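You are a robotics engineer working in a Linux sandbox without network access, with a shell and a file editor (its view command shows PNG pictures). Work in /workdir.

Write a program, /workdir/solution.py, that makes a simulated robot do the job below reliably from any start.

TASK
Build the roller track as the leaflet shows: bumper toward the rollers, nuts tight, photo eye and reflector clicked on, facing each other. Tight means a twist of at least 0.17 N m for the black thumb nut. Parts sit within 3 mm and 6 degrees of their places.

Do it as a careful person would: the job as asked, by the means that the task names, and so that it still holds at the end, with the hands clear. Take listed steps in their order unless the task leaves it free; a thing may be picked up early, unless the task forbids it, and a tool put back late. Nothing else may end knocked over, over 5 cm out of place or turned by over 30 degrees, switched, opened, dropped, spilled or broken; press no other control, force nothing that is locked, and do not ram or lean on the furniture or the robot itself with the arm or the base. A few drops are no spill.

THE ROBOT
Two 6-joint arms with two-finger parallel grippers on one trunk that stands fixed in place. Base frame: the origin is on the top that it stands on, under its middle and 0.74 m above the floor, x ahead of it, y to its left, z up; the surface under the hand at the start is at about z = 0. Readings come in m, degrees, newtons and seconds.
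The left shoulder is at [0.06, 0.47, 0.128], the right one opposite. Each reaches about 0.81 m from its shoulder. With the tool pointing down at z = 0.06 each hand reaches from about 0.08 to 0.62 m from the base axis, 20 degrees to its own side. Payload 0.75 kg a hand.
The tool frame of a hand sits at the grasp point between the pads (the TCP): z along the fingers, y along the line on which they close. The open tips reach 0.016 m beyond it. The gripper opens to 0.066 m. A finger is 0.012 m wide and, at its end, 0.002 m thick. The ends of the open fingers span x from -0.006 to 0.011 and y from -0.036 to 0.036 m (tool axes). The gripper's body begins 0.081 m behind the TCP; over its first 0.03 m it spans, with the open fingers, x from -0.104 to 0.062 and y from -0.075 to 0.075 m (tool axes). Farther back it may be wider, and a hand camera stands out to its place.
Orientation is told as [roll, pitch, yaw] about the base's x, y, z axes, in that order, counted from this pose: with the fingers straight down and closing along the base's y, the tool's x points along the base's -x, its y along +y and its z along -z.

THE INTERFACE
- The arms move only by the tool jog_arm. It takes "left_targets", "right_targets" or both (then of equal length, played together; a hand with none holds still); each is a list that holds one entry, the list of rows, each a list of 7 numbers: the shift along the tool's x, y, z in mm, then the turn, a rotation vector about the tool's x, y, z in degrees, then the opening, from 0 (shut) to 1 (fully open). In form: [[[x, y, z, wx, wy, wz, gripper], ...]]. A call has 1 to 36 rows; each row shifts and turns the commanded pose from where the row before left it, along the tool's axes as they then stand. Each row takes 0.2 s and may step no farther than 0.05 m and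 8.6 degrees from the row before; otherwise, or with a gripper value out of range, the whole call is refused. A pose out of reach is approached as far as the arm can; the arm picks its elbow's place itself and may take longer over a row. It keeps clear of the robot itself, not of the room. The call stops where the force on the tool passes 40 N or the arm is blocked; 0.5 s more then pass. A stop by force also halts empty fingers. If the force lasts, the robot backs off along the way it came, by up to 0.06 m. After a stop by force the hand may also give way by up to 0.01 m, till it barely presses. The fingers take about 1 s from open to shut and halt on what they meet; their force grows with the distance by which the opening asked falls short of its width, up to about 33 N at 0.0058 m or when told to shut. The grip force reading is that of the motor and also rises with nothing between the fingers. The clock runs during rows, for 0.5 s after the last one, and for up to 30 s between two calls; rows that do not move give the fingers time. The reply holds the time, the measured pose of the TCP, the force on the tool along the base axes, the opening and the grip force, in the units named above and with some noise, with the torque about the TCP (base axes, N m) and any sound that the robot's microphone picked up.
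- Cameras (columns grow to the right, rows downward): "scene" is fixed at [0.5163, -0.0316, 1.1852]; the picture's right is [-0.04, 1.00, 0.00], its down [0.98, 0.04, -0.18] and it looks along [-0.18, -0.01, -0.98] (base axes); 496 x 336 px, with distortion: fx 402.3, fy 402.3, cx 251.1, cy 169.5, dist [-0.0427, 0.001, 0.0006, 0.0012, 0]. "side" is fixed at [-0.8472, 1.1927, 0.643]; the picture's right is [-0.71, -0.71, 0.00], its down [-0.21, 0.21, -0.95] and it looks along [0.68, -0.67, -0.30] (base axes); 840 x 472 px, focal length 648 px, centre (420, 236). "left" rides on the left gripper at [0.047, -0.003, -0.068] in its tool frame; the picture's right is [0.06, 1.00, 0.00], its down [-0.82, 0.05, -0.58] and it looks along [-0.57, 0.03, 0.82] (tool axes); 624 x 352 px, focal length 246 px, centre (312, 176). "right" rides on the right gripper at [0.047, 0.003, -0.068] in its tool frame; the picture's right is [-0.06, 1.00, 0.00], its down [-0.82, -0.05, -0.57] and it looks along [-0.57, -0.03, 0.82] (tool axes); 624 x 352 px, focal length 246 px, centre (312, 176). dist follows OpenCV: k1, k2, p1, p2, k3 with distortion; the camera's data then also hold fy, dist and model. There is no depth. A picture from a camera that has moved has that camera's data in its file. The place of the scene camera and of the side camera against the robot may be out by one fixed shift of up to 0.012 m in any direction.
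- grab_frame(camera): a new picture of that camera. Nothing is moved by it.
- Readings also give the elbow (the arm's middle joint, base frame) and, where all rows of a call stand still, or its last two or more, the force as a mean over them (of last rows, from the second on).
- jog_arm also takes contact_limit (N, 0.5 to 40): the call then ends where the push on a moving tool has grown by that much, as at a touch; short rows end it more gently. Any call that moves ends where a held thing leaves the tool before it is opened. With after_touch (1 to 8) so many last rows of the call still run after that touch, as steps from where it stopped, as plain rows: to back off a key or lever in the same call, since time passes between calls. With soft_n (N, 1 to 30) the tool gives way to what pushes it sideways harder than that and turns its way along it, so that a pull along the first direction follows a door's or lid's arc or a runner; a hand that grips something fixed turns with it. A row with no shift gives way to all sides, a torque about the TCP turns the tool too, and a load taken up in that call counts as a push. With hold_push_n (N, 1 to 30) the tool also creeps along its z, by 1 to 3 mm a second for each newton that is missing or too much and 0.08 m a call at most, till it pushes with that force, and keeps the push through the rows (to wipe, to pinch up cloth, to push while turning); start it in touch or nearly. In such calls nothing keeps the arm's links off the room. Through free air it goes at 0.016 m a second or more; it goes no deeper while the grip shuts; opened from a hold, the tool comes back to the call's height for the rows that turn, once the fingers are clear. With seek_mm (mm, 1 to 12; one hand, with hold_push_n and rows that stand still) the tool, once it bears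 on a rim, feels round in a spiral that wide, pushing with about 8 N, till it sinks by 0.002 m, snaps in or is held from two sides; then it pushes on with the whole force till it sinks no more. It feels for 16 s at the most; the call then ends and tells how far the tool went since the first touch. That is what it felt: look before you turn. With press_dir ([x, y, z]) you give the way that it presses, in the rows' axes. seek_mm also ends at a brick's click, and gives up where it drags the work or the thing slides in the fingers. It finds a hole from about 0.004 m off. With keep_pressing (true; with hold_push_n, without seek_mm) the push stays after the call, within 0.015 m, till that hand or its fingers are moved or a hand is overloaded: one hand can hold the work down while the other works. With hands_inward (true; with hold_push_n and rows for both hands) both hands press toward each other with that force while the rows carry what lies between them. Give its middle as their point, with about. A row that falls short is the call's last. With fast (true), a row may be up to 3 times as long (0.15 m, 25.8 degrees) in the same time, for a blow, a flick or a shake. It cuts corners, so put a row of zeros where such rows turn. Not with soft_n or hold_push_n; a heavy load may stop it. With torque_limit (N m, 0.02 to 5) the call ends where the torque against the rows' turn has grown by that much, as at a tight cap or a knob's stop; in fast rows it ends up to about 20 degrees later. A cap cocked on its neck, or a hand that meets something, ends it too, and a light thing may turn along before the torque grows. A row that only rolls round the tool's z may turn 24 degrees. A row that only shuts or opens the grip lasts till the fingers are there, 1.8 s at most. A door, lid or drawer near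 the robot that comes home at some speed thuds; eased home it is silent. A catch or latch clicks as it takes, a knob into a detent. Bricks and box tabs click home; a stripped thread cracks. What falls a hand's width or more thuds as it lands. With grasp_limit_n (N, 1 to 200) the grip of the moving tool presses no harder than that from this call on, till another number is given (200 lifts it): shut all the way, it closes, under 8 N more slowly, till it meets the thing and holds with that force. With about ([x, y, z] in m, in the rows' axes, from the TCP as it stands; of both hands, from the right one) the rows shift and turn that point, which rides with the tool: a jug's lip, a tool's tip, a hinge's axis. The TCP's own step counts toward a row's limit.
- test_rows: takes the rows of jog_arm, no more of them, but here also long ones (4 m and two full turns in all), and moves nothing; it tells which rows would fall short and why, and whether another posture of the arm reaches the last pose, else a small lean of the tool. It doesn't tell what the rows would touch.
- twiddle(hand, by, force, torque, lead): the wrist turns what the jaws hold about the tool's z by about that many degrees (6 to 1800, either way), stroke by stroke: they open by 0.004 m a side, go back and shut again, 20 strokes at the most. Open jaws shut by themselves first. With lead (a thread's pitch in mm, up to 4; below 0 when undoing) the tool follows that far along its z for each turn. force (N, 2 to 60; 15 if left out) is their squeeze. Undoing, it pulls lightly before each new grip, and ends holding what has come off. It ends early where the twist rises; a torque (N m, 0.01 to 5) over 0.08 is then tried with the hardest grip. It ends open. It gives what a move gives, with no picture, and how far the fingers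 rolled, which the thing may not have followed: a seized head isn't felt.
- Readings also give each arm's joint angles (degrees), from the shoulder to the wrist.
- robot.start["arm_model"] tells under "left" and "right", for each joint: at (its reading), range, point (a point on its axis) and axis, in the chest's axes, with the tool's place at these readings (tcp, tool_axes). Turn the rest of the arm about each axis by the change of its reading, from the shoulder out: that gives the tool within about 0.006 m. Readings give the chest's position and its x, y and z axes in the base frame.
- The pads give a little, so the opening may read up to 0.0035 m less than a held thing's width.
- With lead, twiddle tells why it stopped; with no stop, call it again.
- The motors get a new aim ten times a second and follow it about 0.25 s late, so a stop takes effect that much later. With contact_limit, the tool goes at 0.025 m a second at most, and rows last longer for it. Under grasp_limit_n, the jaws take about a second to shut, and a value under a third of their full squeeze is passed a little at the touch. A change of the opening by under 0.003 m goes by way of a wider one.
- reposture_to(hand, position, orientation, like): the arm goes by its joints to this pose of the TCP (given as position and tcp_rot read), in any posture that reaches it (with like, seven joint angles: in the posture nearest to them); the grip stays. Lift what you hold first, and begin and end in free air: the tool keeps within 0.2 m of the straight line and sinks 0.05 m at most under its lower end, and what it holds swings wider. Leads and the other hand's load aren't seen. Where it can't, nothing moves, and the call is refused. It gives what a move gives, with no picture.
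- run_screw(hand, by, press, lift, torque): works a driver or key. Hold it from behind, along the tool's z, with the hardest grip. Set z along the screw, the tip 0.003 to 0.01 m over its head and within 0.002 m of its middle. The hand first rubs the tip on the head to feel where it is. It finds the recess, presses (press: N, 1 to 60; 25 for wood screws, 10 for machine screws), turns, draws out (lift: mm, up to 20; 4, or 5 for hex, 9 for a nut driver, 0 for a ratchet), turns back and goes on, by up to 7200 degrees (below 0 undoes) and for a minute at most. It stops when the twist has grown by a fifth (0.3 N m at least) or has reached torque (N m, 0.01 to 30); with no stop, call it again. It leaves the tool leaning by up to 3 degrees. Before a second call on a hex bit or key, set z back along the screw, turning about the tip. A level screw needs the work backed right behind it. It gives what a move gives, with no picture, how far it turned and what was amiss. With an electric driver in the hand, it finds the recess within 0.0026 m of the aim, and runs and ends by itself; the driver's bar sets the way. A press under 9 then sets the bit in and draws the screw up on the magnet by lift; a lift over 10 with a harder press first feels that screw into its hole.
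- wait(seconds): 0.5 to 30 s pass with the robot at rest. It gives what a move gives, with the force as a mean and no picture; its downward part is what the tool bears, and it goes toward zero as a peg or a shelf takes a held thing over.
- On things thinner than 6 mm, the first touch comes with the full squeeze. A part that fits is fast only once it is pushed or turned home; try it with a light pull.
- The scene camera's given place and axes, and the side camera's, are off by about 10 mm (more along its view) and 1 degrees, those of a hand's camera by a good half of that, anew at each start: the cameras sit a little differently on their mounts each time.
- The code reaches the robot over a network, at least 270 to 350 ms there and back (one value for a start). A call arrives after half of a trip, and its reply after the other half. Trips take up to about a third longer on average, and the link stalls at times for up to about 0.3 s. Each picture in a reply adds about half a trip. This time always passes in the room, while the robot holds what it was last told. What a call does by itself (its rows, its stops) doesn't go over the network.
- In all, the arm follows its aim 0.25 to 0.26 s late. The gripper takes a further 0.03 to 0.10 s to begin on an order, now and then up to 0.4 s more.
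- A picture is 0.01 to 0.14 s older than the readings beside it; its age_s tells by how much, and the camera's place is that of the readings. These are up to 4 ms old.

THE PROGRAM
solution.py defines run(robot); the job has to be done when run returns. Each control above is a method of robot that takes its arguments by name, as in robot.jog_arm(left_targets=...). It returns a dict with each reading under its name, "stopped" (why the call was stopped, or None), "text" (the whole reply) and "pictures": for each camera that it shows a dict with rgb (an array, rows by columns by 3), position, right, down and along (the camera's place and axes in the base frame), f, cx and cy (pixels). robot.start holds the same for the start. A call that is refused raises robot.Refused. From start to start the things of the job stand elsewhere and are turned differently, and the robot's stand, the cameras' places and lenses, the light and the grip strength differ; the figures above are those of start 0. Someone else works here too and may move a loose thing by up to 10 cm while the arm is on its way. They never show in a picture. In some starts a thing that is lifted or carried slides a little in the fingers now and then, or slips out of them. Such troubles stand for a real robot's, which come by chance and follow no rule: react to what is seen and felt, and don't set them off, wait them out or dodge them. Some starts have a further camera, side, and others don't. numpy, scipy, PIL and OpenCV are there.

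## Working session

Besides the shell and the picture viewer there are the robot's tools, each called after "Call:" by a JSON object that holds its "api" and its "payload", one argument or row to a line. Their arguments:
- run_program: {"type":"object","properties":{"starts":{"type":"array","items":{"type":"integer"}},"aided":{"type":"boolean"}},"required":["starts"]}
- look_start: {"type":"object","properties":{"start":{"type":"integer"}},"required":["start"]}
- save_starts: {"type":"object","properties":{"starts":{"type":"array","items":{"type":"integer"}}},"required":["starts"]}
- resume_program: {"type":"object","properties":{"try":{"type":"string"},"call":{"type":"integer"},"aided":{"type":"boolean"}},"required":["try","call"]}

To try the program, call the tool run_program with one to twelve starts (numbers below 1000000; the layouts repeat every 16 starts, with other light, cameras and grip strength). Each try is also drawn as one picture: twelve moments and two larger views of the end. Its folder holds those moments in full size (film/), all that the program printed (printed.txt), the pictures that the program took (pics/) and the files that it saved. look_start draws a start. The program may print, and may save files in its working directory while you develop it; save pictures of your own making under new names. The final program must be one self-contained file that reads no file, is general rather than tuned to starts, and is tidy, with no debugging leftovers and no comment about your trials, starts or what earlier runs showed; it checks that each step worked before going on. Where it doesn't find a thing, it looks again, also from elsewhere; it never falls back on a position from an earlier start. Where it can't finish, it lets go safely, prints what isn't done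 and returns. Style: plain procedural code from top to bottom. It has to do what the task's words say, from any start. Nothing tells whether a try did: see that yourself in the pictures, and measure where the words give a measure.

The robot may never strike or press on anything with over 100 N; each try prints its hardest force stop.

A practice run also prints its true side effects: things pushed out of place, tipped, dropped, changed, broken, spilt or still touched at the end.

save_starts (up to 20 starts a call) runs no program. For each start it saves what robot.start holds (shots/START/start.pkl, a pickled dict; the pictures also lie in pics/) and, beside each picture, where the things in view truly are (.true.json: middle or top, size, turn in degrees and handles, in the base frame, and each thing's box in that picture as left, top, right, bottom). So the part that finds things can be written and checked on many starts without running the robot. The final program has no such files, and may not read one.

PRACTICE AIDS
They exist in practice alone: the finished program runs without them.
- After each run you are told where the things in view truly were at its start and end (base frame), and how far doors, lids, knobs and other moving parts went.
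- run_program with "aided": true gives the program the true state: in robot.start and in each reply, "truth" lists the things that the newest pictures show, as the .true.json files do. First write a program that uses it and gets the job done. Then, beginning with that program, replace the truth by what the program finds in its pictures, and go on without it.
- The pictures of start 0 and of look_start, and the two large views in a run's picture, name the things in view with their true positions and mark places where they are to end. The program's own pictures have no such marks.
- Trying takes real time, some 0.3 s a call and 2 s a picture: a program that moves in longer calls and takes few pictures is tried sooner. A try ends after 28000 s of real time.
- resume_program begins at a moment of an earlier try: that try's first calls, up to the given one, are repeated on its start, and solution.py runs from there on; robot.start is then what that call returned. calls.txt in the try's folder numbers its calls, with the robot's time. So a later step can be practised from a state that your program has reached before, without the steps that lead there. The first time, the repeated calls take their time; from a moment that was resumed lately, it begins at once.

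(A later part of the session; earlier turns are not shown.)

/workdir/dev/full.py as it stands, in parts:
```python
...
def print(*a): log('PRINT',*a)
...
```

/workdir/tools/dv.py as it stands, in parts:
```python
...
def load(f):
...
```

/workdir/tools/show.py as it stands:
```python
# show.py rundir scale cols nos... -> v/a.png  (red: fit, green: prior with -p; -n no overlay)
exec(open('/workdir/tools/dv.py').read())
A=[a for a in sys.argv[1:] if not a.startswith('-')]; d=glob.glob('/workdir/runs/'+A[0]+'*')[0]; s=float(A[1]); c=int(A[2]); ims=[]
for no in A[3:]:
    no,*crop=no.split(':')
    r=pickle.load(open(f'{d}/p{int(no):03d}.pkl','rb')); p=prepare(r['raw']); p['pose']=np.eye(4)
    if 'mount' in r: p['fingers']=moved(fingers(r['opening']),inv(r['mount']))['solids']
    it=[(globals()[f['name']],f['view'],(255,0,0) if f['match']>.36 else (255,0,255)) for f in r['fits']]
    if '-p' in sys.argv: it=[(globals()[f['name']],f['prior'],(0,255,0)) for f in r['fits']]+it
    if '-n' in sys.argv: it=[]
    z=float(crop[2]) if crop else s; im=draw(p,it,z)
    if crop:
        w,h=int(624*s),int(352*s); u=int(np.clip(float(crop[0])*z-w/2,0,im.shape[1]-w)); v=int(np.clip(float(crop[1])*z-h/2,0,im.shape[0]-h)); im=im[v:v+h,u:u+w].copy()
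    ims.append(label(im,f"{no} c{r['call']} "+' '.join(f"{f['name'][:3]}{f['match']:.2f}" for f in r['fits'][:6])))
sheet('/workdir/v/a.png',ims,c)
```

View /workdir/runs/022_start83/film.png

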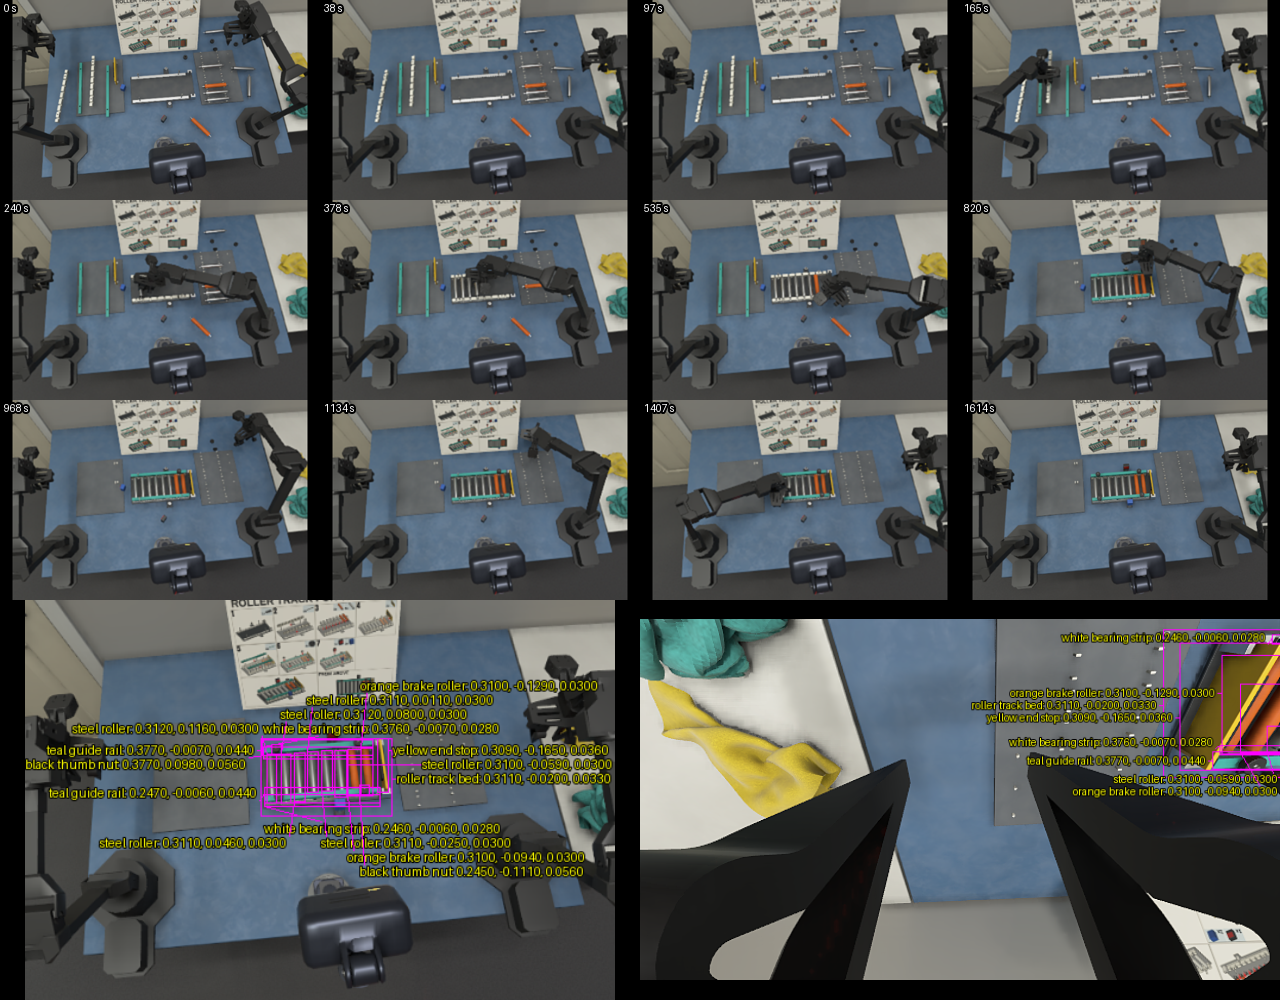

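```bash
cd /workdir && awk '/===== fit the nut/{c++} c==1' runs/022_start84/log.txt | cut -c1-230 | head -75
```

```text
[473 1053s] ===== fit the nut cpu 68
[473 1053s] PLAN nut right 0.3738082501175777 False False [ 544.53 -356.9     5.65] lean 2.917238552521628 x -1.5999999999967995
[477 1075s] hold 0.0 39.2 pegs 0 
[480 1080s]   hold_at 2 [ 0.1  0.1 -1.1]
[481 1081s] at grip [-0.84  1.65  0.77 -0.03  0.1  -0.06]
[482 1082s] closed 22.9 23.2
[483 1084s] place 0.3685015294543228 39.2 lean 0.10088708721069811 
[485 1088s]   p139 BED m0.43 n929 [-0.09  0.9  -0.21  0.07  0.02  0.01] sd [0.3 0.4 0.6 0.5 0.3 0.1] 0.1s
[487 1090s]   p140 BED m0.45 n713 [-0.2   0.03 -0.02  0.01  0.03  0.  ] sd [0.2 0.3 0.5 0.4 0.2 0.1] 0.0s
[490 1094s]   hold_at 3 [-0.2  0.6 -0.3]
[490 1094s] hover ['right'] [-0.6  -0.17 19.66 -0.6  -0.17 19.66] 
[492 1096s]   p141 BED m0.43 n590 [-0.1   0.01 -0.19  0.01  0.02  0.01] sd [0.2 0.3 0.6 0.4 0.3 0.1] 0.0s
[492 1096s] down 16 [-0.1  -0.96  8.61 -0.1  -0.96  8.61] 
[493 1098s] seated 2 [-0.43 -0.47  5.99 -0.43 -0.47  5.99] [ 2.2  3.2 11.6] 
[496 1101s]   p142 BED m0.48 n861 [ 0.21  0.03 -0.02  0.    0.    0.04] sd [0.2 0.3 0.5 0.3 0.2 0.1] 0.0s
[496 1101s] result [-0.69 -0.67  0.11 -0.69 -0.67  0.11] [-0.31 -0.27 -0.  ] 
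[496 1101s] STROKES right -150 150
[498 1107s]   p143 BED m0.43 n1336 [-0.57 -0.85 -0.   -0.07  0.03 -0.03] sd [0.3 0.3 0.5 0.2 0.2 0.1] 0.0s
[498 1107s] NUT True 5.399999999999999 [-0.11 -0.1   6.04] 
[501 1111s]   hold_at 3 [-0.5  0.2 -1.8]
[503 1117s] ROLLED 300 -0.01 21.8 [0.26 1.12 7.6 ]
[506 1122s]   p144 BED m0.44 n1194 [-0.07  0.33 -0.16 -0.    0.02 -0.04] sd [0.4 0.3 0.8 0.2 0.4 0.1] 0.1s
[506 1122s] NUT True 5.210099977928006 [-0.09  0.09  6.17] 
[509 1126s]   hold_at 3 [ 0.6 -0.6 -0.2]
[511 1132s] ROLLED 300 0.02 23.099999999999998 [-0.53  0.26  5.63]
[514 1137s]   p145 BED m0.45 n1202 [-0.    0.01 -0.11  0.02  0.01 -0.05] sd [0.4 0.4 0.9 0.2 0.5 0.2] 0.1s
[514 1137s] NUT True 5.338788508146105 [-0.24  0.16  5.54] 
[518 1142s]   hold_at 4 [0.3 0.  0.2]
[520 1149s] ROLLED 300 -0.04 23.099999999999998 [-0.33  0.34  5.28]
[523 1154s]   p146 BED m0.45 n1203 [-0.11  0.12 -0.01 -0.    0.01 -0.01] sd [0.3 0.3 0.8 0.2 0.4 0.1] 0.1s
[523 1154s] NUT True 4.702593783871296 [-0.39  0.09  4.65] 
[524 1156s]   hold_at 1 [0.1 0.5 0. ]
[526 1162s] ROLLED 300 0.08 21.6 [0.54 0.29 3.53]
[529 1167s]   p147 BED m0.46 n1155 [ 0.01 -0.12  0.01  0.01  0.   -0.02] sd [0.4 0.4 1.  0.2 0.5 0.2] 0.1s
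[529 1167s] NUT True 3.8175185253899735 [-0.21  0.26  3.98] 
[530 1169s]   hold_at 1 [-0.1 -0.3 -0.5]
[532 1174s] ROLLED 300 0.01 23.099999999999998 [-1.    0.27  3.38]
[535 1179s]   p148 BED m0.47 n1196 [-0.03 -0.02 -0.01  0.01  0.01 -0.02] sd [0.4 0.3 0.8 0.2 0.4 0.1] 0.1s
[535 1179s] NUT True 3.149595611805902 [-0.38  0.24  3.22] 
[537 1182s]   hold_at 2 [ 0.1 -0.2  0.3]
[539 1188s] ROLLED 300 0.05 23.099999999999998 [0.02 0.46 2.59]
[542 1193s]   p149 BED m0.46 n1152 [ 0.05 -0.09 -0.03  0.01  0.   -0.02] sd [0.4 0.3 0.9 0.2 0.4 0.1] 0.1s
[542 1193s] NUT True 2.383405327423399 [-0.29  0.2   2.32] 
[545 1197s]   hold_at 3 [ 0.2 -0.2 -0.4]
[547 1206s] ROLLED 300 0.03 21.8 [0.15 0.43 1.49]
[550 1210s]   p150 BED m0.46 n1172 [ 0.04  0.13 -0.01  0.01  0.   -0.04] sd [0.4 0.3 0.9 0.2 0.4 0.1] 0.1s
[550 1210s] NUT True 1.4905938168537696 [-0.5   0.05  1.29] 
[552 1213s]   hold_at 2 [-0.4  0.4 -0.8]
[554 1222s] ROLLED 300 0.06 23.3 [-0.36  0.51  0.57]
[557 1227s]   p151 BED m0.46 n1187 [-0.02 -0.13  0.02  0.01 -0.   -0.01] sd [0.4 0.3 0.9 0.2 0.4 0.1] 0.1s
[557 1227s] NUT True 0.46044178925102364 [-0.23  0.14  0.64] 
[560 1232s]   hold_at 1 [0.5 0.2 0. ]
[570 1246s] HARD 0.0 [0.   0.03 0.05 0.11 0.21 0.26 0.26 0.16 0.13 0.32] 21.2 [6.  4.6 1. ] [-0.51  0.11  1.08] 
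[572 1247s]   p152 BED m0.30 n506 [-0.38  0.79  0.08  0.02  0.04 -0.14] sd [0.4 0.6 1.3 0.7 0.5 0.2] 0.0s
[572 1247s] NUT True 0.31409673415116907 [-0.06 -0.26 -0.24] 
[574 1251s] CHECKPOINT 15
```

```bash
cd /workdir && awk '/===== fit the nut/{c++} c==2' runs/022_start84/log.txt | cut -c1-260 | head -32; grep -h HARD runs/022_*/log.txt | cut -d' ' -f3- | cut -c1-120 | awk '{print}' | head -70
```

```text
[574 1251s] ===== fit the nut cpu 76
[574 1251s] PLAN nut right 0.32147064337908443 False False [ 275.51 -489.16    7.35] lean 5.720010225463454 x 2.5741694264002324
[576 1262s] hold 0.0 39.2 pegs 0 TRUE-est [-1.   2.   1.8] yaw 23 tilt 16
[577 1264s]   hold_at 0 [-1.1  0.3 -2.4]
[578 1266s]   > jog_arm {} F [-1.4, -0.2, 4.9] M [0.09, 0.02, 0.04] open 0.0412 1.6 stops so far: 1, the hardest at 40 N / stopped in row 3 (right hand): the force on the tool passed its limit at 40 N (the readings are from after the stop); the commanded pose 
[578 1266s] PRINT fit the nut: stopped in row 3 (right hand): the force on the tool passed its limit at 40 N (the readings are from after the stop); the commanded pose is now the measured one
[579 1267s]   > jog_arm {} F [-2.2, 0.4, 0.7] M [0.0, -0.14, 0.07] open 0.047 0.0 stops so far: 1, the hardest at 40 N
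[580 1270s]   > jog_arm {} F [-0.4, 0.2, -5.2] M [-0.04, -0.23, 0.04] open 0.047 0.0 stops so far: 1, the hardest at 40 N
[580 1270s] PLAN nut right 0.3144088087186519 False False [ 276.23 -491.74    6.25] lean 9.850063486499158 x 4.972913460407404
[581 1281s]   > jog_arm {} F [0.9, -0.5, 4.9] M [0.06, 0.21, -0.06] open 0.0561 0.1 stops so far: 1, the hardest at 40 N
[582 1281s] hold 0.0 39.2 pegs 0 TRUE-est [-1.1  1.7  1.6] yaw 24 tilt 16
[583 1284s]   > jog_arm {} F [1.8, 0.1, 4.5] M [0.05, 0.22, -0.03] open 0.0391 0.1 stops so far: 1, the hardest at 40 N
[584 1285s]   > jog_arm {} F [-1.4, -0.5, 2.1] M [0.05, 0.05, -0.05] open 0.0391 0.1 stops so far: 1, the hardest at 40 N
[584 1285s]   hold_at 1 [ 0.5  0.  -0.1]
[585 1286s]   > jog_arm {} F [-0.6, 0.6, 32.7] M [0.59, 0.61, 0.13] open 0.0395 0.7 stops so far: 1, the hardest at 40 N
[586 1287s]   > jog_arm {} F [-2.9, 2.1, 38.6] M [0.71, 0.69, 0.15] open 0.0397 1.7 stops so far: 1, the hardest at 40 N
[586 1287s] at grip [-1.58  0.41 -5.85  0.07 -0.48 -0.83]
[587 1289s]   > jog_arm {'grasp_limit_n': 200} F [-4.9, -4.4, 16.8] M [0.12, 0.18, 0.13] open 0.0361 0.1 stops so far: 2, the hardest at 51 N / stopped in row 1 (right hand): the force on the tool passed its limit at 51 N (the readings are from after the stop)
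[587 1289s] PRINT fit the nut: stopped in row 1 (right hand): the force on the tool passed its limit at 51 N (the readings are from after the stop); the commanded pose is now the measured one
[588 1290s]   > jog_arm {} F [1.4, -0.6, 2.9] M [-0.05, 0.27, 0.01] open 0.0424 0.1 stops so far: 2, the hardest at 51 N
[589 1293s]   > jog_arm {} F [0.4, -0.1, -6.0] M [-0.06, -0.24, -0.01] open 0.0424 0.0 stops so far: 2, the hardest at 51 N
[589 1293s] PLAN nut right 0.3140981283954285 False False [ 276.51 -491.84    6.4 ] lean 9.743031279140348 x 4.972913460407404
[590 1301s]   > jog_arm {} F [1.0, -0.4, 4.1] M [0.1, 0.14, -0.02] open 0.0554 0.1 stops so far: 2, the hardest at 51 N
[591 1301s] hold 0.0 39.2 pegs 0 TRUE-est [-0.8  1.   1.6] yaw 24 tilt 16
[592 1304s]   > jog_arm {} F [1.0, -0.4, 5.3] M [0.05, 0.23, -0.05] open 0.0395 0.0 stops so far: 2, the hardest at 51 N
[593 1305s]   > jog_arm {} F [-3.5, 0.2, -3.2] M [-0.07, -0.25, 0.03] open 0.0395 0.0 stops so far: 2, the hardest at 51 N
[593 1305s]   hold_at 1 [ 0.2  0.4 -0.4]
[594 1306s]   > jog_arm {} F [-1.5, 0.1, 29.9] M [0.52, 0.6, 0.13] open 0.0399 1.3 stops so far: 2, the hardest at 51 N
[595 1308s]   > jog_arm {} F [-0.7, 0.3, 33.6] M [0.63, 0.64, 0.12] open 0.0399 1.2 stops so far: 2, the hardest at 51 N
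[595 1308s] at grip [-1.67  0.29 -5.79 -0.07 -0.22 -1.11]
[596 1309s]   > jog_arm {'grasp_limit_n': 200} F [-2.7, -2.1, 5.3] M [0.03, -0.18, 0.08] open 0.0269 0.0 stops so far: 3, the hardest at 51 N / stopped in row 1 (right hand): the force on the tool passed its limit at 43 N (the readings are from after the stop)
[596 1309s] PRINT fit the nut: stopped in row 1 (right hand): the force on the tool passed its limit at 43 N (the readings are from after the stop); the commanded pose is now the measured one
HARD 0.0 [ 0.    0.05  0.04  0.03  0.05  0.06  0.01 -0.01  0.02] 21.3 [ 8.6 10.1 -3.6] [-1.24  1.47 -0.24] 
HARD 0.0 [ 0.    0.05  0.01  0.03  0.06 -0.02  0.03  0.03  0.04] 22.8 [6.6 8.  0.9] [0.28 1.15 0.21] 
HARD 0.02 [0.   0.04 0.06 0.06 0.11 0.18 0.24 0.38] 21.3 [11.4 11.7  0.3] [-0.53  1.06  0.16] 
HARD 0.0 [ 0.    0.03  0.04  0.07  0.05  0.03  0.07  0.2   0.16 -0.02] 21.8 [ 3.8  9.2 -1.6] [-1.19  0.88  0.35] TRUE-es
HARD 0.03 [0.   0.12 0.08 0.36] 21.4 [ -5.1 -11.8  -0.1] [-0.73 -0.03  0.2 ] TRUE-est [ 0.1 -0.5 -0.5] yaw -29 tilt 0
HARD 0.02 [0.   0.02 0.03 0.11 0.06 0.11 0.07 0.36] 21.3 [ 3.2 -4.   0.8] [ 0.42  0.7  -0.16] TRUE-est [ 0.4 -0.4 -0.8] 
HARD 0.08 [ 0.   -0.05 -0.05 -0.09 -0.03 -0.03 -0.08 -0.06 -0.06] 21.3 [ 1.9 -3.5 -0.3] [ 0.63  0.18 -0.27] 
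HARD 0.0 [ 0.    0.1   0.06  0.    0.05 -0.02  0.03  0.07  0.03  0.09] 23.0 [ 1.6 -9.1  3.5] [-2.15  0.61  1.22] 
HARD 0.0 [0.   0.   0.08 0.11 0.09 0.09 0.19 0.28] 21.3 [-2.4  2.3  0.1] [-0.62  0.86  0.27] 
HARD 0.04 [ 0.   -0.04 -0.02  0.    0.03  0.19  0.24  0.38] 21.3 [-5.3 -7.5 -0.1] [-0.55  0.25 -0.31] TRUE-est [ 0.5 -0.
HARD 0.05 [0.   0.42] 21.3 [ 0.7 -3.8  7.6] [-0.66 -0.82  2.26] 
HARD 0.04 [ 0.   -0.03  0.    0.01  0.05  0.07  0.26  0.12  0.01  0.47] 21.3 [ 5.2 -6.1 -1.5] [ 0.18  0.46 -0.1 ] TRUE-e
HARD 0.0 [ 0.    0.03  0.02  0.05  0.03  0.08  0.06  0.1  -0.02  0.05] 21.3 [  2.  -11.5  -0.6] [-1.7  -0.24 -0.12] 
HARD 0.0 [ 0.    0.03 -0.01  0.11  0.08  0.09  0.07  0.06  0.1   0.09  0.05] 21.3 [ 0.4 -7.6 -4.4] [-0.83  0.1  -0.63] 
HARD 0.09 [ 0.   -0.09 -0.02 -0.03 -0.11  0.17  0.27  0.36] 21.3 [-1.1 -3.9 -4.8] [-0.37  0.72  0.58] 
HARD 0.0 [ 0.    0.1   0.03  0.05 -0.01  0.06  0.05  0.08  0.04  0.06] 21.1 [17.8 23.7  1.1] [ 0.09 -0.36  0.82] TRUE-es
HARD 0.03 [ 0.    0.01  0.01  0.02 -0.03  0.    0.    0.02  0.01] 22.2 [20.6 25.8 -0.5] [-1.13 -0.38  0.71] TRUE-est [ 0
HARD 0.04 [ 0.    0.04  0.    0.01 -0.02  0.03 -0.02 -0.01 -0.02] 22.700000000000003 [21.5 27.4 -0.2] [-1.97  0.31  0.67
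HARD 0.03 [0.   0.01 0.09 0.15 0.24 0.33] 21.3 [8.3 9.1 0.8] [ 0.34  1.57 -1.03] TRUE-est [ 1.  -0.1 -1.7] yaw 40 tilt 0
HARD 0.0 [ 0.   -0.02  0.02  0.04  0.03  0.09  0.07  0.04  0.04  0.1 ] 22.9 [  4.3 -16.5  -0.5] [1.91 0.08 0.82] 
HARD 0.0 [ 0.    0.03  0.05  0.02 -0.03  0.07  0.07  0.01  0.  ] 22.1 [ 2.4 -8.6 -3.6] [-0.17 -0.19 -0.43] 
HARD 0.04 [0.   0.02 0.01 0.02 0.02 0.05 0.3 ] 22.599999999999998 [-0.5 -4.3 -1.6] [-0.18  0.08  0.07] 
HARD 0.05 [ 0.    0.01 -0.05 -0.03 -0.02  0.    0.04  0.14  0.06  0.14] 22.9 [  9.7 -12.1  -2.2] [ 1.39 -0.38 -1.65] 
HARD 0.03 [0.   0.46] 21.4 [-9.5 10.2  0.3] [ 0.34 -0.67  1.01] 
HARD 0.08 [ 0.   -0.02 -0.01 -0.05 -0.01 -0.03 -0.05 -0.08 -0.11] 22.700000000000003 [ 2.5 -8.5  0. ] [ 0.09  0.6  -0.17
HARD 0.0 [ 0.    0.13  0.01  0.09 -0.03 -0.01  0.07  0.06  0.    0.1 ] 21.1 [ 1.6 -5.2 -3.8] [0.23 0.63 1.49] TRUE-est [
HARD 0.07 [ 0.   -0.05 -0.08 -0.07  0.03  0.01  0.02 -0.08  0.02] 22.700000000000003 [ 2.6 -9.6  0.3] [1.1  0.73 1.66] T
HARD 0.0 [ 0.   -0.06 -0.04  0.08  0.1   0.06  0.07  0.01  0.03  0.  ] 21.3 [  2.8 -12.3  -0.3] [1.74 0.78 0.61] TRUE-es
HARD 0.02 [0.   0.1  0.04 0.07 0.29] 22.2 [ -1.2   2.1 -12.3] [-0.13  1.05 -0.46] TRUE-est [ 0.7  0.3 -1.4] yaw -123 til
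HARD 0.0 [0.   0.38] 21.2 [-10.2 -11.9  -3.9] [-0.15 -0.71  1.04] 
HARD 0.0 [ 0.   -0.02  0.41] 21.2 [ -6.2 -11.1   1. ] [ 0.72 -0.82  1.67] TRUE-est [-0.1 -0.6 -1.3] yaw 119 tilt 0
HARD 0.06 [ 0.   -0.01 -0.02  0.    0.06  0.3 ] 22.700000000000003 [  9.3 -12.    0.6] [-1.38 -0.61 -0.45] TRUE-est [-0.
HARD 0.0 [0.   0.43] 21.2 [-6.3 10.3 -3.2] [-0.74 -0.33  0.6 ] 
HARD 0.0 [0.   0.03 0.05 0.11 0.21 0.26 0.26 0.16 0.13 0.32] 21.2 [6.  4.6 1. ] [-0.51  0.11  1.08] 
HARD 0.0 [0.   0.06 0.07 0.   0.02 0.12 0.16 0.1  0.13 0.19 0.32] 21.4 [3.7 7.  3. ] [-0.06 -0.09  1.23] 
HARD 0.07 [0.   0.08 0.02 0.15 0.42] 17.3 [  5.    6.  -10.8] [-5.61 -0.84  0.82] 
HARD 0.0 [ 0.    0.01  0.01  0.04  0.05  0.04 -0.04  0.01  0.12] 22.8 [ 7.2 11.1  0. ] [ 0.37  0.29 -0.51] 
HARD 0.04 [0.   0.02 0.14 0.22 0.3 ] 21.4 [2.6 4.  0.9] [-0.27  0.06 -0.33] 
HARD 0.0 [ 0.    0.01  0.   -0.05  0.03  0.07  0.02  0.1   0.19  0.24] 21.4 [ 0.5 -3.8  0.2] [ 0.92 -1.42  0.79] TRUE-es
HARD 0.02 [0.   0.29] 21.4 [-5.9  7.   3.3] [-0.22  0.89  0.7 ] TRUE-est [ 0.6  0.3 -0.5] yaw -71 tilt 0
HARD 0.0 [ 0.    0.05  0.    0.    0.1  -0.01  0.08  0.07  0.08  0.07] 22.8 [  4.4 -11.2  -4. ] [ 0.55 -1.54  0.38] TRUE
HARD 0.0 [ 0.   -0.03  0.05 -0.06  0.05  0.01  0.1  -0.01  0.04 -0.02] 21.1 [  5.1 -11.8  -2.1] [-0.12 -0.25  0.48] TRUE
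HARD 0.0 [ 0.   -0.01  0.04  0.1   0.11  0.03  0.03  0.01  0.18  0.11  0.2 ] 22.4 [-5.   7.3  2.3] [ 0.52 -0.78  1.53] T
HARD 0.0 [0.   0.38] 21.1 [-3.1  2.4 -4.5] [ 0.55 -0.36  0.4 ] TRUE-est [ 0.5  0.2 -0.7] yaw -172 tilt 0
HARD 0.0 [ 0.    0.02 -0.02  0.03  0.06  0.07  0.08  0.07  0.06] 22.8 [ 8.2 10.6 -1.9] [-0.82  1.09 -0.56] TRUE-est [-0.
HARD 0.02 [0.   0.   0.02 0.03 0.02 0.03 0.   0.09 0.12 0.14] 21.6 [17.8 20.4  1.9] [ 0.46 -0.05  0.69] TRUE-est [-0.   
HARD 0.0 [0.   0.21 0.1  0.29] 21.4 [-4.3 -6.   0.8] [0.23 0.33 0.21] TRUE-est [-0.   0.3 -1.4] yaw 13 tilt 0
HARD 0.0 [0.   0.24 0.23 0.14 0.23 0.51] 21.4 [2.3 3.9 0.5] [-0.63  0.37  0.85] 
HARD 0.05 [ 0.   -0.06  0.    0.05  0.24  0.31] 22.3 [ 1.1 -2.1  0.8] [-0.22 -0.89  1.68] 
HARD 0.06 [0.   0.47] 21.4 [-2.4  1.4  5.2] [-0.55  0.46  1.98] TRUE-est [-0.  -0.7 -1.2] yaw -178 tilt 0
HARD 0.03 [ 0.   -0.07 -0.05  0.03  0.01  0.03 -0.05  0.1   0.05  0.3 ] 21.2 [6.8 9.5 0.1] [-1.41 -0.14 -1.46] 
HARD 0.0 [ 0.   -0.03 -0.06  0.09  0.08  0.38] 21.4 [ 1.8  2.8 -4.7] [-0.29 -1.35 -1.33] TRUE-est [-0.2  1.1 -0.8] yaw 1
HARD 0.03 [ 0.    0.01  0.    0.03  0.01 -0.01  0.06  0.04  0.01] 22.700000000000003 [  9.9 -18.3  -0.2] [-2.01 -0.16 -0
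HARD 0.0 [ 0.    0.08  0.07  0.04  0.02  0.01  0.04 -0.02  0.  ] 21.4 [  6.4 -13.5  -5.8] [-1.18 -0.84 -0.57] 
HARD 0.06 [ 0.   -0.05  0.07  0.    0.22  0.12  0.02  0.43] 21.2 [  7.  -15.9   2.7] [-0.45 -0.3   0.49] 
HARD 0.0 [ 0.   -0.01  0.09  0.04  0.06  0.06] 21.4 [-1.4 11.6 -0.3] [-0.35 -1.4   1.17] TRUE-est [-1.1 -1.1 -0.1] yaw -
HARD 0.05 [ 0.    0.01  0.01 -0.04 -0.07] 21.4 [-0.3 10.7 -9.2] [ 1.14 -0.54 -0.55] TRUE-est [-0.2 -1.4 -0.4] yaw 122 ti
HARD 0.05 [ 0.    0.05 -0.02 -0.02  0.02] 22.3 [-1.2 11.5 -0.1] [ 0.13 -0.71  0.95] TRUE-est [-0.4 -1.7 -0.6] yaw 41 til
HARD 0.02 [ 0.    0.06  0.02 -0.02  0.02] 22.8 [-0.5 10.6 -0.3] [ 0.22 -0.83 -0.2 ] TRUE-est [-0.4 -1.8 -0.5] yaw -37 ti
HARD 0.04 [ 0.    0.03 -0.01  0.01  0.  ] 22.1 [ 0.1 10.4 -0.2] [ 0.47 -0.49 -0.52] TRUE-est [-0.4 -0.8 -0.2] yaw -113 t
HARD 0.03 [0.   0.   0.24 0.33] 21.4 [-0.2  6.   0.4] [ 0.85 -0.64  0.86] TRUE-est [-0.5 -1.  -0.7] yaw -159 tilt 0
HARD 0.06 [0.   0.44] 22.599999999999998 [ -9.8 -12.2  -3.1] [-0.13 -0.55  1.17] 
HARD 0.0 [0.   0.48] 21.8 [ -4.8 -12.4  -1.7] [-0.23 -0.47  1.79] TRUE-est [-0.   0.7 -1.8] yaw -126 tilt 0
HARD 0.03 [0.   0.29] 21.4 [-10.9  11.9  -0.7] [-1.2   0.57  1.77] TRUE-est [-0.1 -1.  -1.5] yaw 27 tilt 0
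HARD 0.01 [0.  0.4] 21.2 [-7.5 13.  -0.4] [-1.52 -0.81  0.87] 
HARD 0.01 [0.   0.42] 21.6 [-3.5 -5.   1.2] [ 0.09 -1.56  2.78] 
HARD 0.0 [0.   0.39] 21.3 [ -4.1 -11.9   1.7] [ 0.22 -0.48  1.45] 
HARD 0.0 [0.   0.29] 23.0 [-4.6  6.  -3.1] [-0.32 -0.99  0.6 ] TRUE-est [ 0.4  0.2 -0.5] yaw 14 tilt 0
HARD 0.08 [ 0.   -0.08 -0.06  0.02 -0.08 -0.1   0.04 -0.04 -0.06] 21.3 [-0.5 -0.9 -2.5] [-0.03 -0.61 -0.4 ] TRUE-est [0.
HARD 0.02 [ 0.   -0.07  0.05  0.04  0.02  0.01  0.04  0.01  0.03] 22.700000000000003 [ 2.  -6.9  3.6] [-0.3  -1.26  0.7 
```

```bash
cd /workdir && python tools/show.py 022_start84 1.0 2 153:312:130:2 154:312:130:2 -n; awk '/===== fit the nut/{c++} c>=2' runs/022_start84/log.txt | grep -v " > " | cut -c1-170 | sed -n '38,100p'
```

```text
[638 1406s] at grip [-1.09  1.17 -5.93 -0.1  -0.2  -0.65]
[639 1407s] closed 23.7 23.2
[640 1409s] place 0.013356069005626468 39.2 lean 9.4949178929828 TRUE-est [0.5 1.6 1.4] yaw 24 tilt 13
[642 1416s]   p161 BED m0.45 n647 [ 0.16  0.25  0.34  0.05 -0.    0.21] sd [0.4 0.4 0.8 0.3 0.4 0.2] 0.2s
[644 1418s]   p162 BED m0.36 n649 [-0.15 -0.16 -0.02 -0.04 -0.01  0.16] sd [0.3 0.3 0.6 0.3 0.4 0.1] 0.0s
[648 1423s]   hold_at 4 [ 0.7 -0.3 -0.1]
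[648 1423s] hover ['right'] [ 0.26  0.7  19.88  0.26  0.7  19.88] TRUE-est [-0.6  1.5  4.6] yaw -69 tilt 14
[650 1425s]   p163 BED m0.37 n606 [-0.19  0.04  0.16 -0.04  0.05  0.  ] sd [0.4 0.3 0.5 0.2 0.4 0.2] 0.0s
[650 1425s] down 16 [-2.29  0.08 11.9  -2.29  0.08 11.9 ] TRUE-est [-0.2  2.1  4.6] yaw -65 tilt 12
[651 1427s] seated 2 [-6.45  0.12  9.21 -6.45  0.12  9.21] [-2.2 -1.  10.7] TRUE-est [1.9 1.1 6.3] yaw -57 tilt 15
[654 1431s]   p164 BED m0.36 n795 [-0.48 -0.08 -0.13 -0.02  0.01 -0.19] sd [0.3 0.3 0.6 0.4 0.5 0.2] 0.0s
[657 1443s]   p165 BED m0.39 n975 [ 0.5  -0.81  0.08 -0.03 -0.05  0.21] sd [0.4 0.4 1.4 0.6 0.7 0.1] 0.0s
[659 1450s]   p166 BED m0.44 n1065 [ 0.12 -0.31 -0.17 -0.04 -0.02 -0.05] sd [0.3 0.4 0.6 0.5 0.4 0.1] 0.0s
[659 1450s] PRINT fit the nut: the nut is not to be seen in its place
[665 1468s]   stock photo eye
[665 1468s]   stock nut 0.42 0.26 0.25
[668 1481s]   p170 BED m0.52 n759 [-0.45  0.9   0.01  0.03 -0.01 -0.1 ] sd [0.5 0.5 1.1 0.8 0.6 0.2] 0.0s
[670 1486s]   p171 BED m0.45 n1337 [ 1.4  -0.03  0.51  0.01 -0.12  0.12] sd [0.6 0.4 1.6 0.5 0.8 0.1] 0.0s
[689 1527s]   p180 BED m0.37 n1102 [ 0.16  0.21 -0.15  0.02 -0.03 -0.08] sd [0.5 0.4 0.8 0.8 0.5 0.1] 0.0s
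[691 1532s]   p181 BED m0.44 n1201 [-0.11  0.3   0.17  0.03  0.01  0.02] sd [0.5 0.3 1.3 0.5 0.7 0.1] 0.0s
[707 1561s]   stock photo eye
[707 1561s]   stock nut 0.29 0.24 0.23
[707 1561s] PLAN nut right 0.5610646364276595 False False [ 205.72 -449.68   13.58] lean 12.997118268278374 x 4.972913460407404
[709 1576s] hold 0.0 39.2 pegs 0 TRUE-est [1.5 0.9 8.7] yaw -129 tilt 0
[712 1580s]   hold_at 2 [ 0.8  0.9 -0.3]
[714 1583s] PRINT fit the nut: stopped in row 1 (right hand): the force on the tool passed its limit at 43 N (the readings are from after the stop); the commanded pose is
[716 1588s] PLAN nut right 0.6101511804417455 False False [ 194.43 -371.4    14.46] lean 5.3667475005565946 x 4.4585922338156365
[718 1594s] hold 0.05377875000935133 39.2 pegs 36 
[720 1597s]   hold_at 1 [ 0.7  0.4 -0.6]
[722 1600s] at grip [ 0.97  0.69 -1.04 -0.04 -0.    0.65]
[723 1601s] closed 22.9 23.2
[724 1603s] place 0.3218917703022524 39.2 lean 9.712193216021761 
[726 1608s]   p192 BED m0.40 n914 [ 0.31 -0.65  0.17  0.03  0.02  0.03] sd [0.2 0.3 0.6 0.3 0.3 0.1] 0.0s
[728 1610s]   p193 BED m0.38 n810 [-0.01  0.27 -0.06  0.   -0.04  0.05] sd [0.3 0.2 0.5 0.3 0.3 0.1] 0.0s
[730 1613s]   hold_at 2 [-0.2 -0.4 -0.6]
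[730 1613s] hover ['right'] [ 0.37 -0.24 19.38  0.37 -0.24 19.38] TRUE-est [-12.7   1.4 -14.9] yaw -93 tilt 90
[732 1615s]   p194 BED m0.35 n820 [-0.26 -0.01 -0.19 -0.02 -0.03 -0.02] sd [0.3 0.3 0.4 0.3 0.3 0.1] 0.1s
[732 1615s] down 16 [-1.97  0.79 15.37 -1.97  0.79 15.37] TRUE-est [-14.2   2.3 -10.8] yaw -93 tilt 87
[734 1623s]   p195 BED m0.39 n748 [-0.28  0.01  0.06 -0.   -0.03 -0.01] sd [0.2 0.3 0.5 0.4 0.3 0.1] 0.0s
[734 1623s] wiggled 16 [-2.13  1.48 14.77 -2.13  1.48 14.77] TRUE-est [-19.4   2.8 -10.3] yaw -95 tilt 90
[737 1633s]   p196 BED m0.44 n764 [-0.21  0.08  0.06 -0.01 -0.02  0.02] sd [0.3 0.2 0.5 0.3 0.3 0.1] 0.0s
[738 1633s]   p197 BED m0.50 n583 [ 0.04 -0.68 -0.06 -0.02 -0.07 -0.13] sd [0.7 0.3 0.3 0.3 0.2 0.2] 0.0s
[744 1641s]   hold_at 6 [-0.2  1.  -0.4]
[744 1641s] hover ['right', 'left'] [-0.97 -0.17 19.62 -0.97 -0.17 19.62] TRUE-est [-20.4   4.4 -15.1] yaw -95 tilt 90
[746 1643s]   p198 BED m0.41 n695 [-0.05 -0.01  0.11 -0.    0.02 -0.05] sd [0.2 0.2 0.4 0.3 0.2 0.1] 0.0s
[747 1643s]   p199 BED m0.46 n556 [-0.01  0.    0.03 -0.01 -0.04  0.  ] sd [0.7 0.2 0.3 0.3 0.2 0.2] 0.0s
[747 1643s] down 16 [-2.39 -0.48 14.64 -2.39 -0.48 14.64] TRUE-est [-18.3   4.9 -10.1] yaw -95 tilt 90
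[749 1652s]   p200 BED m0.42 n691 [ 0.07  0.19  0.15  0.02 -0.04 -0.01] sd [0.2 0.2 0.4 0.3 0.2 0.1] 0.1s
[750 1652s]   p201 BED m0.42 n562 [ 0.03  0.01  0.06 -0.01 -0.03  0.01] sd [0.7 0.2 0.3 0.3 0.2 0.2] 0.0s
[750 1652s] wiggled 16 [-1.22 -0.45  8.7  -1.22 -0.45  8.7 ] TRUE-est [-20.1   4.7  -4.2] yaw -95 tilt 90
[751 1654s] seated 2 [-0.85 -0.94  4.83 -0.85 -0.94  4.83] [-1.8  0.7  9.1] TRUE-est [-20.5   5.1  -0.3] yaw -95 tilt 90
[755 1666s]   p202 BED m0.46 n1029 [-0.09  0.31  0.09  0.02  0.   -0.03] sd [0.3 0.3 0.5 0.4 0.3 0.1] 0.1s
[755 1666s] result [ 0.11 -0.77  1.06  0.11 -0.77  1.06] [-0.15  0.25 -0.  ] TRUE-est [-21.4   5.   -2. ] yaw -95 tilt 90
[755 1666s] STROKES right -150 150
[757 1672s]   p203 BED m0.37 n472 [ 0.26 -0.42 -0.14 -0.04 -0.01 -0.05] sd [0.4 0.7 1.5 0.7 0.7 0.3] 0.0s
[757 1672s] NUT True 5.399999999999999 [ 0.04 -0.31  6.24] TRUE-est [-21.3   4.6  -1.7] yaw -95 tilt 90
[760 1676s]   hold_at 3 [ 0.8 -0.  -0. ]
[762 1683s] ROLLED 300 0.03 21.8 [-1.55 -0.38  6.  ]
[765 1688s]   p204 BED m0.39 n412 [ 0.09 -0.01 -0.11 -0.02  0.01 -0.02] sd [0.5 0.7 1.3 0.5 0.6 0.3] 0.0s
[765 1688s] NUT True 5.4071001134238115 [-0.43 -0.21  5.74] 
[768 1692s]   hold_at 3 [-0.7 -0.3 -0.3]
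[770 1699s] ROLLED 300 0.09 23.099999999999998 [ 0.68 -0.04  4.6 ]
[773 1704s]   p205 BED m0.38 n404 [ 0.1   0.15 -0.14 -0.03  0.01  0.01] sd [0.4 0.6 1.2 0.4 0.6 0.3] 0.0s
```

View /workdir/v/a.png

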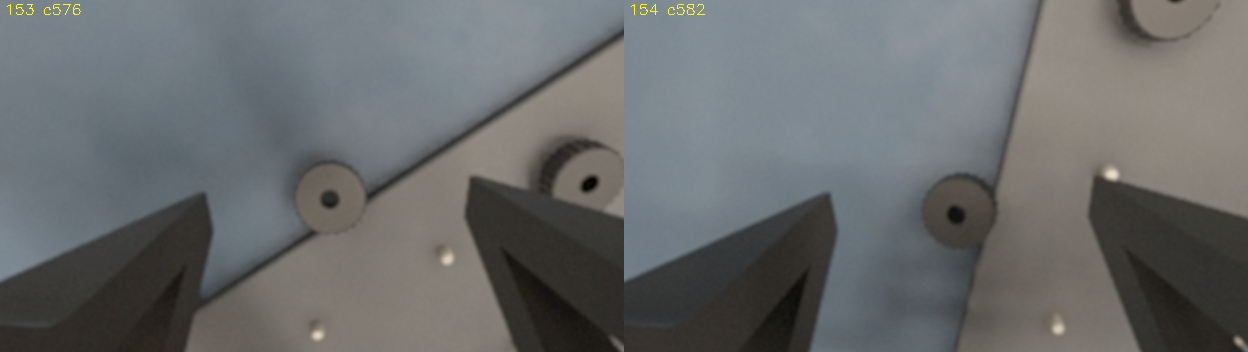

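```bash
cd /workdir; awk '/===== fit the end stop/{c++} /===== fit the nut/{c=0} c==1' runs/022_start84/log.txt | cut -c1-200 | grep -v "BED m" | head -70
```

```text
[336 734s] ===== fit the end stop cpu 57
[336 734s] PLAN end stop left 3.3719928470255156 True False [389.59 156.12  31.77] lean 30.347186318046322 x -39.77128129209966
[340 748s] hold 0.0 28 pegs 0 TRUE-est [ -1.  -19.8   0.2] yaw -1 tilt 0
[342 752s]   hold_at 1 [-1.2 -0.7 -0.7]
[343 753s] at grip [-0.62  0.64 -0.01 -0.1  -0.07 -0.02]
[344 755s] closed 11.1 12
[354 786s]   hold_at 1 [-0.2 -0.7 -0.3]
[355 788s] at grip [-0.22  0.53  0.74  0.12 -0.2   0.02]
[356 789s] closed 5.0 12
[360 800s] PRINT fit the end stop: the other hand did not get the end stop
[360 800s] PLAN end stop left 2.684444444445327 True False [292.5   -0.02 146.25] lean 29.493301714781907 x -39.77128129209966
[367 812s]   hold_at 1 [ 0.3 -1.4 -1.5]
[368 814s] at grip [-0.46  1.7   0.57 -0.04 -0.12  0.16]
[369 816s] closed 5.0 12
[373 826s] PRINT fit the end stop: the other hand did not get the end stop
[380 852s] PRINT fit the end stop: the end stop has to be looked at and taken anew
[388 876s]   stock end stop 0.58 0.12 0.03
[388 876s]   stock photo eye 0.03
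[388 876s] PLAN end stop left 3.3676050094136816 True False [367.19 156.37  32.18] lean 29.85521417679588 x -39.77128129209966
[390 883s] hold 0.0 28 pegs 0 TRUE-est [-0.8 -0.4 -0. ] yaw 0 tilt 0
[391 886s]   hold_at 0 [-0.5 -1.3 -1.7]
[392 887s] at grip [ 0.18 -0.35 -0.61 -0.02 -0.09 -0.16]
[393 889s] closed 10.9 12
[402 919s]   hold_at 0 [ 0.1  0.6 -0.5]
[403 920s] at grip [-0.99  1.03  0.41  0.14 -0.33 -0.02]
[404 922s] closed 11.1 12
[408 932s] place 0.13313156858143974 28 lean 29.97729287195016 TRUE-est [-0.7 -0.1 -2.3] yaw -90 tilt 4
[417 950s]   hold_at 3 [ 0.2  0.3 -0.8]
[417 950s] hover ['right', 'left'] [-0.08  0.19 36.14 -0.27  0.19 36.23] TRUE-est [-0.2 -0.1  0.4] yaw 0 tilt 1
[420 951s] down 33 [ 2.6   0.29 24.68  1.41  0.28 26.05] TRUE-est [-1.7  0.1  1.3] yaw 0 tilt 1
[421 955s] seated 2 [ 1.81  0.38  0.15  1.08  0.38 -0.18] [ 1.6 -1.3 10.6] TRUE-est [-1.8 -0.3  0.6] yaw 0 tilt 0
[425 963s] result [ 0.23 -0.27  0.59 -0.08 -0.27  0.41] [0.55 0.07 0.13] TRUE-est [-0.7  0.8  0.1] yaw 0 tilt 0
[425 963s] CHECKPOINT 12
[425 963s] ===== fit the rail cpu 64
[425 963s] PLAN rail left 1.5767453722027585 False False [304.33 342.57  14.12] lean 7.230223447611761 x -33.32842765413925
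[428 971s] hold 0.0 30 pegs 0 TRUE-est [0.3 1.  0.1] yaw 89 tilt 0
[429 974s]   hold_at 0 [-0.2  1.4  0.6]
[430 975s] at grip [ 1.11 -0.39  0.    0.04  0.25 -0.53]
[431 977s] closed 13.0 14
[432 979s] place 1.393244131533588 30 lean 7.556094832071167 TRUE-est [ 0.5 -0.2 -0.1] yaw 90 tilt 1
[437 989s]   hold_at 1 [-0.6  0.2 -0.4]
[437 989s] hover ['left'] [-0.17 -0.57 31.6  -0.18  0.53 30.76] TRUE-est [-0.6 -0.  -0.3] yaw 0 tilt 1
[439 990s] down 28 [ 1.2   0.19 20.14  1.2   0.24 20.63] TRUE-est [0.1 0.8 0.5] yaw 0 tilt 1
[440 993s] seated 2 [ 1.08  0.1   0.    1.08 -0.27 -0.19] [-6.5 10.8  4. ] TRUE-est [ 0.2  1.1 -0. ] yaw 0 tilt 1
[443 997s] result [-0.38 -0.01  0.65 -0.38  0.15  0.64] [0.02 0.   0.04] TRUE-est [ 1.6  0.9 -0.7] yaw 0 tilt 0
[443 997s] CHECKPOINT 13
[443 997s] ===== fit the rail cpu 66
[443 997s] PLAN rail left 1.0565847038567875 False False [231.45 384.08   5.66] lean 2.102284051135839 x 3.1999999999936
[445 1002s] hold 0.0 30 pegs 0 TRUE-est [ 0.2  2.1 -0. ] yaw -90 tilt 0
[446 1005s]   hold_at 0 [ 0.1 -0.9 -0.3]
[447 1006s] at grip [-0.46  0.31 -0.14 -0.08  0.05 -0.09]
[448 1008s] closed 12.8 14
[449 1010s] place 1.3207381104132885 30 lean 0.1442404567358374 TRUE-est [0.2 1.7 0. ] yaw -89 tilt 18
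[459 1026s]   > jog_arm {} F [2.3, -12.3, 8.9] M [0.29, 0.01, 0.04] open 0.0128 32.7 left hand out of reach, approached as far as the arm can: row 1 (row 1: the arm is stretched; short by 0.004 m and 
[459 1026s]   hold_at 6 [-4.9 21.5 -4.6]
[459 1026s] PRINT fit the rail: the left arm does not get there
[460 1029s] PLAN rail left 0.8334659749556486 False False [186.68   3.13 123.56] lean 1.0530055218014793 x 3.1999999999936
[460 1029s] place 1.5714936849002985 30 lean 19.061380194419655 TRUE-est [1.1 0.6 0.4] yaw -180 tilt 1
[467 1046s]   hold_at 2 [-0.2  0.4 -0.2]
[467 1046s] hover ['left'] [-0.43  0.08 30.68 -0.42 -0.18 31.76] TRUE-est [ 0.2  0.  -0.3] yaw 0 tilt 1
[469 1047s] down 28 [ 1.1   0.81 21.26  1.11  0.01 21.49] TRUE-est [-0.3 -0.4 -0.5] yaw 0 tilt 0
[470 1050s] seated 2 [1.25 0.87 0.17 1.25 0.43 0.38] [ 0.1 -1.1 12. ] TRUE-est [ 0.5  0.3 -0.4] yaw 0 tilt 0
[473 1053s] result [ 0.76  0.06  0.54  0.76 -0.03  0.36] [0.04 0.05 0.03] TRUE-est [ 1.   1.  -0.6] yaw 0 tilt 0
[473 1053s] CHECKPOINT 14
```

```bash
cd /workdir && awk '/===== fit the end stop/{c++} c==1' runs/022_start84/log.txt | head -5 | cut -c1-150; python - <<'E'
import pickle,glob
for f in sorted(glob.glob('/workdir/runs/022_start84/p*.pkl')):
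    r=pickle.load(open(f,'rb'))
    if 337<=r['call']<=356: print(r['no'],r['call'],r['hand'],[x['name'] for x in r['fits']])
E
grep -n "def match" -A6 src/f_move.py | head -8
```

```text
[336 734s] ===== fit the end stop cpu 57
[336 734s] PLAN end stop left 3.3719928470255156 True False [389.59 156.12  31.77] lean 30.347186318046322 x -39.77128129209966
[340 748s] hold 0.0 28 pegs 0 TRUE-est [ -1.  -19.8   0.2] yaw -1 tilt 0
[342 752s]   hold_at 1 [-1.2 -0.7 -0.7]
[343 753s] at grip [-0.62  0.64 -0.01 -0.1  -0.07 -0.02]
108 340 left []
109 349 left []
110 352 right []
64:def match(thing, pic, T, spread, finder=hunt):
65-    """Matches a thing to a picture, near the pose T."""
66-    if thing['kind'] == 'steel roller' and thing['on'] not in HANDS:
67-        T, spread = on_shine(pic, T, spread)
68-    return finder(pic, KINDS[thing['kind']]['shape'], T, spread, blocking(pic, [t for t in world['things'] if t is not thing]))
69-
70-
```

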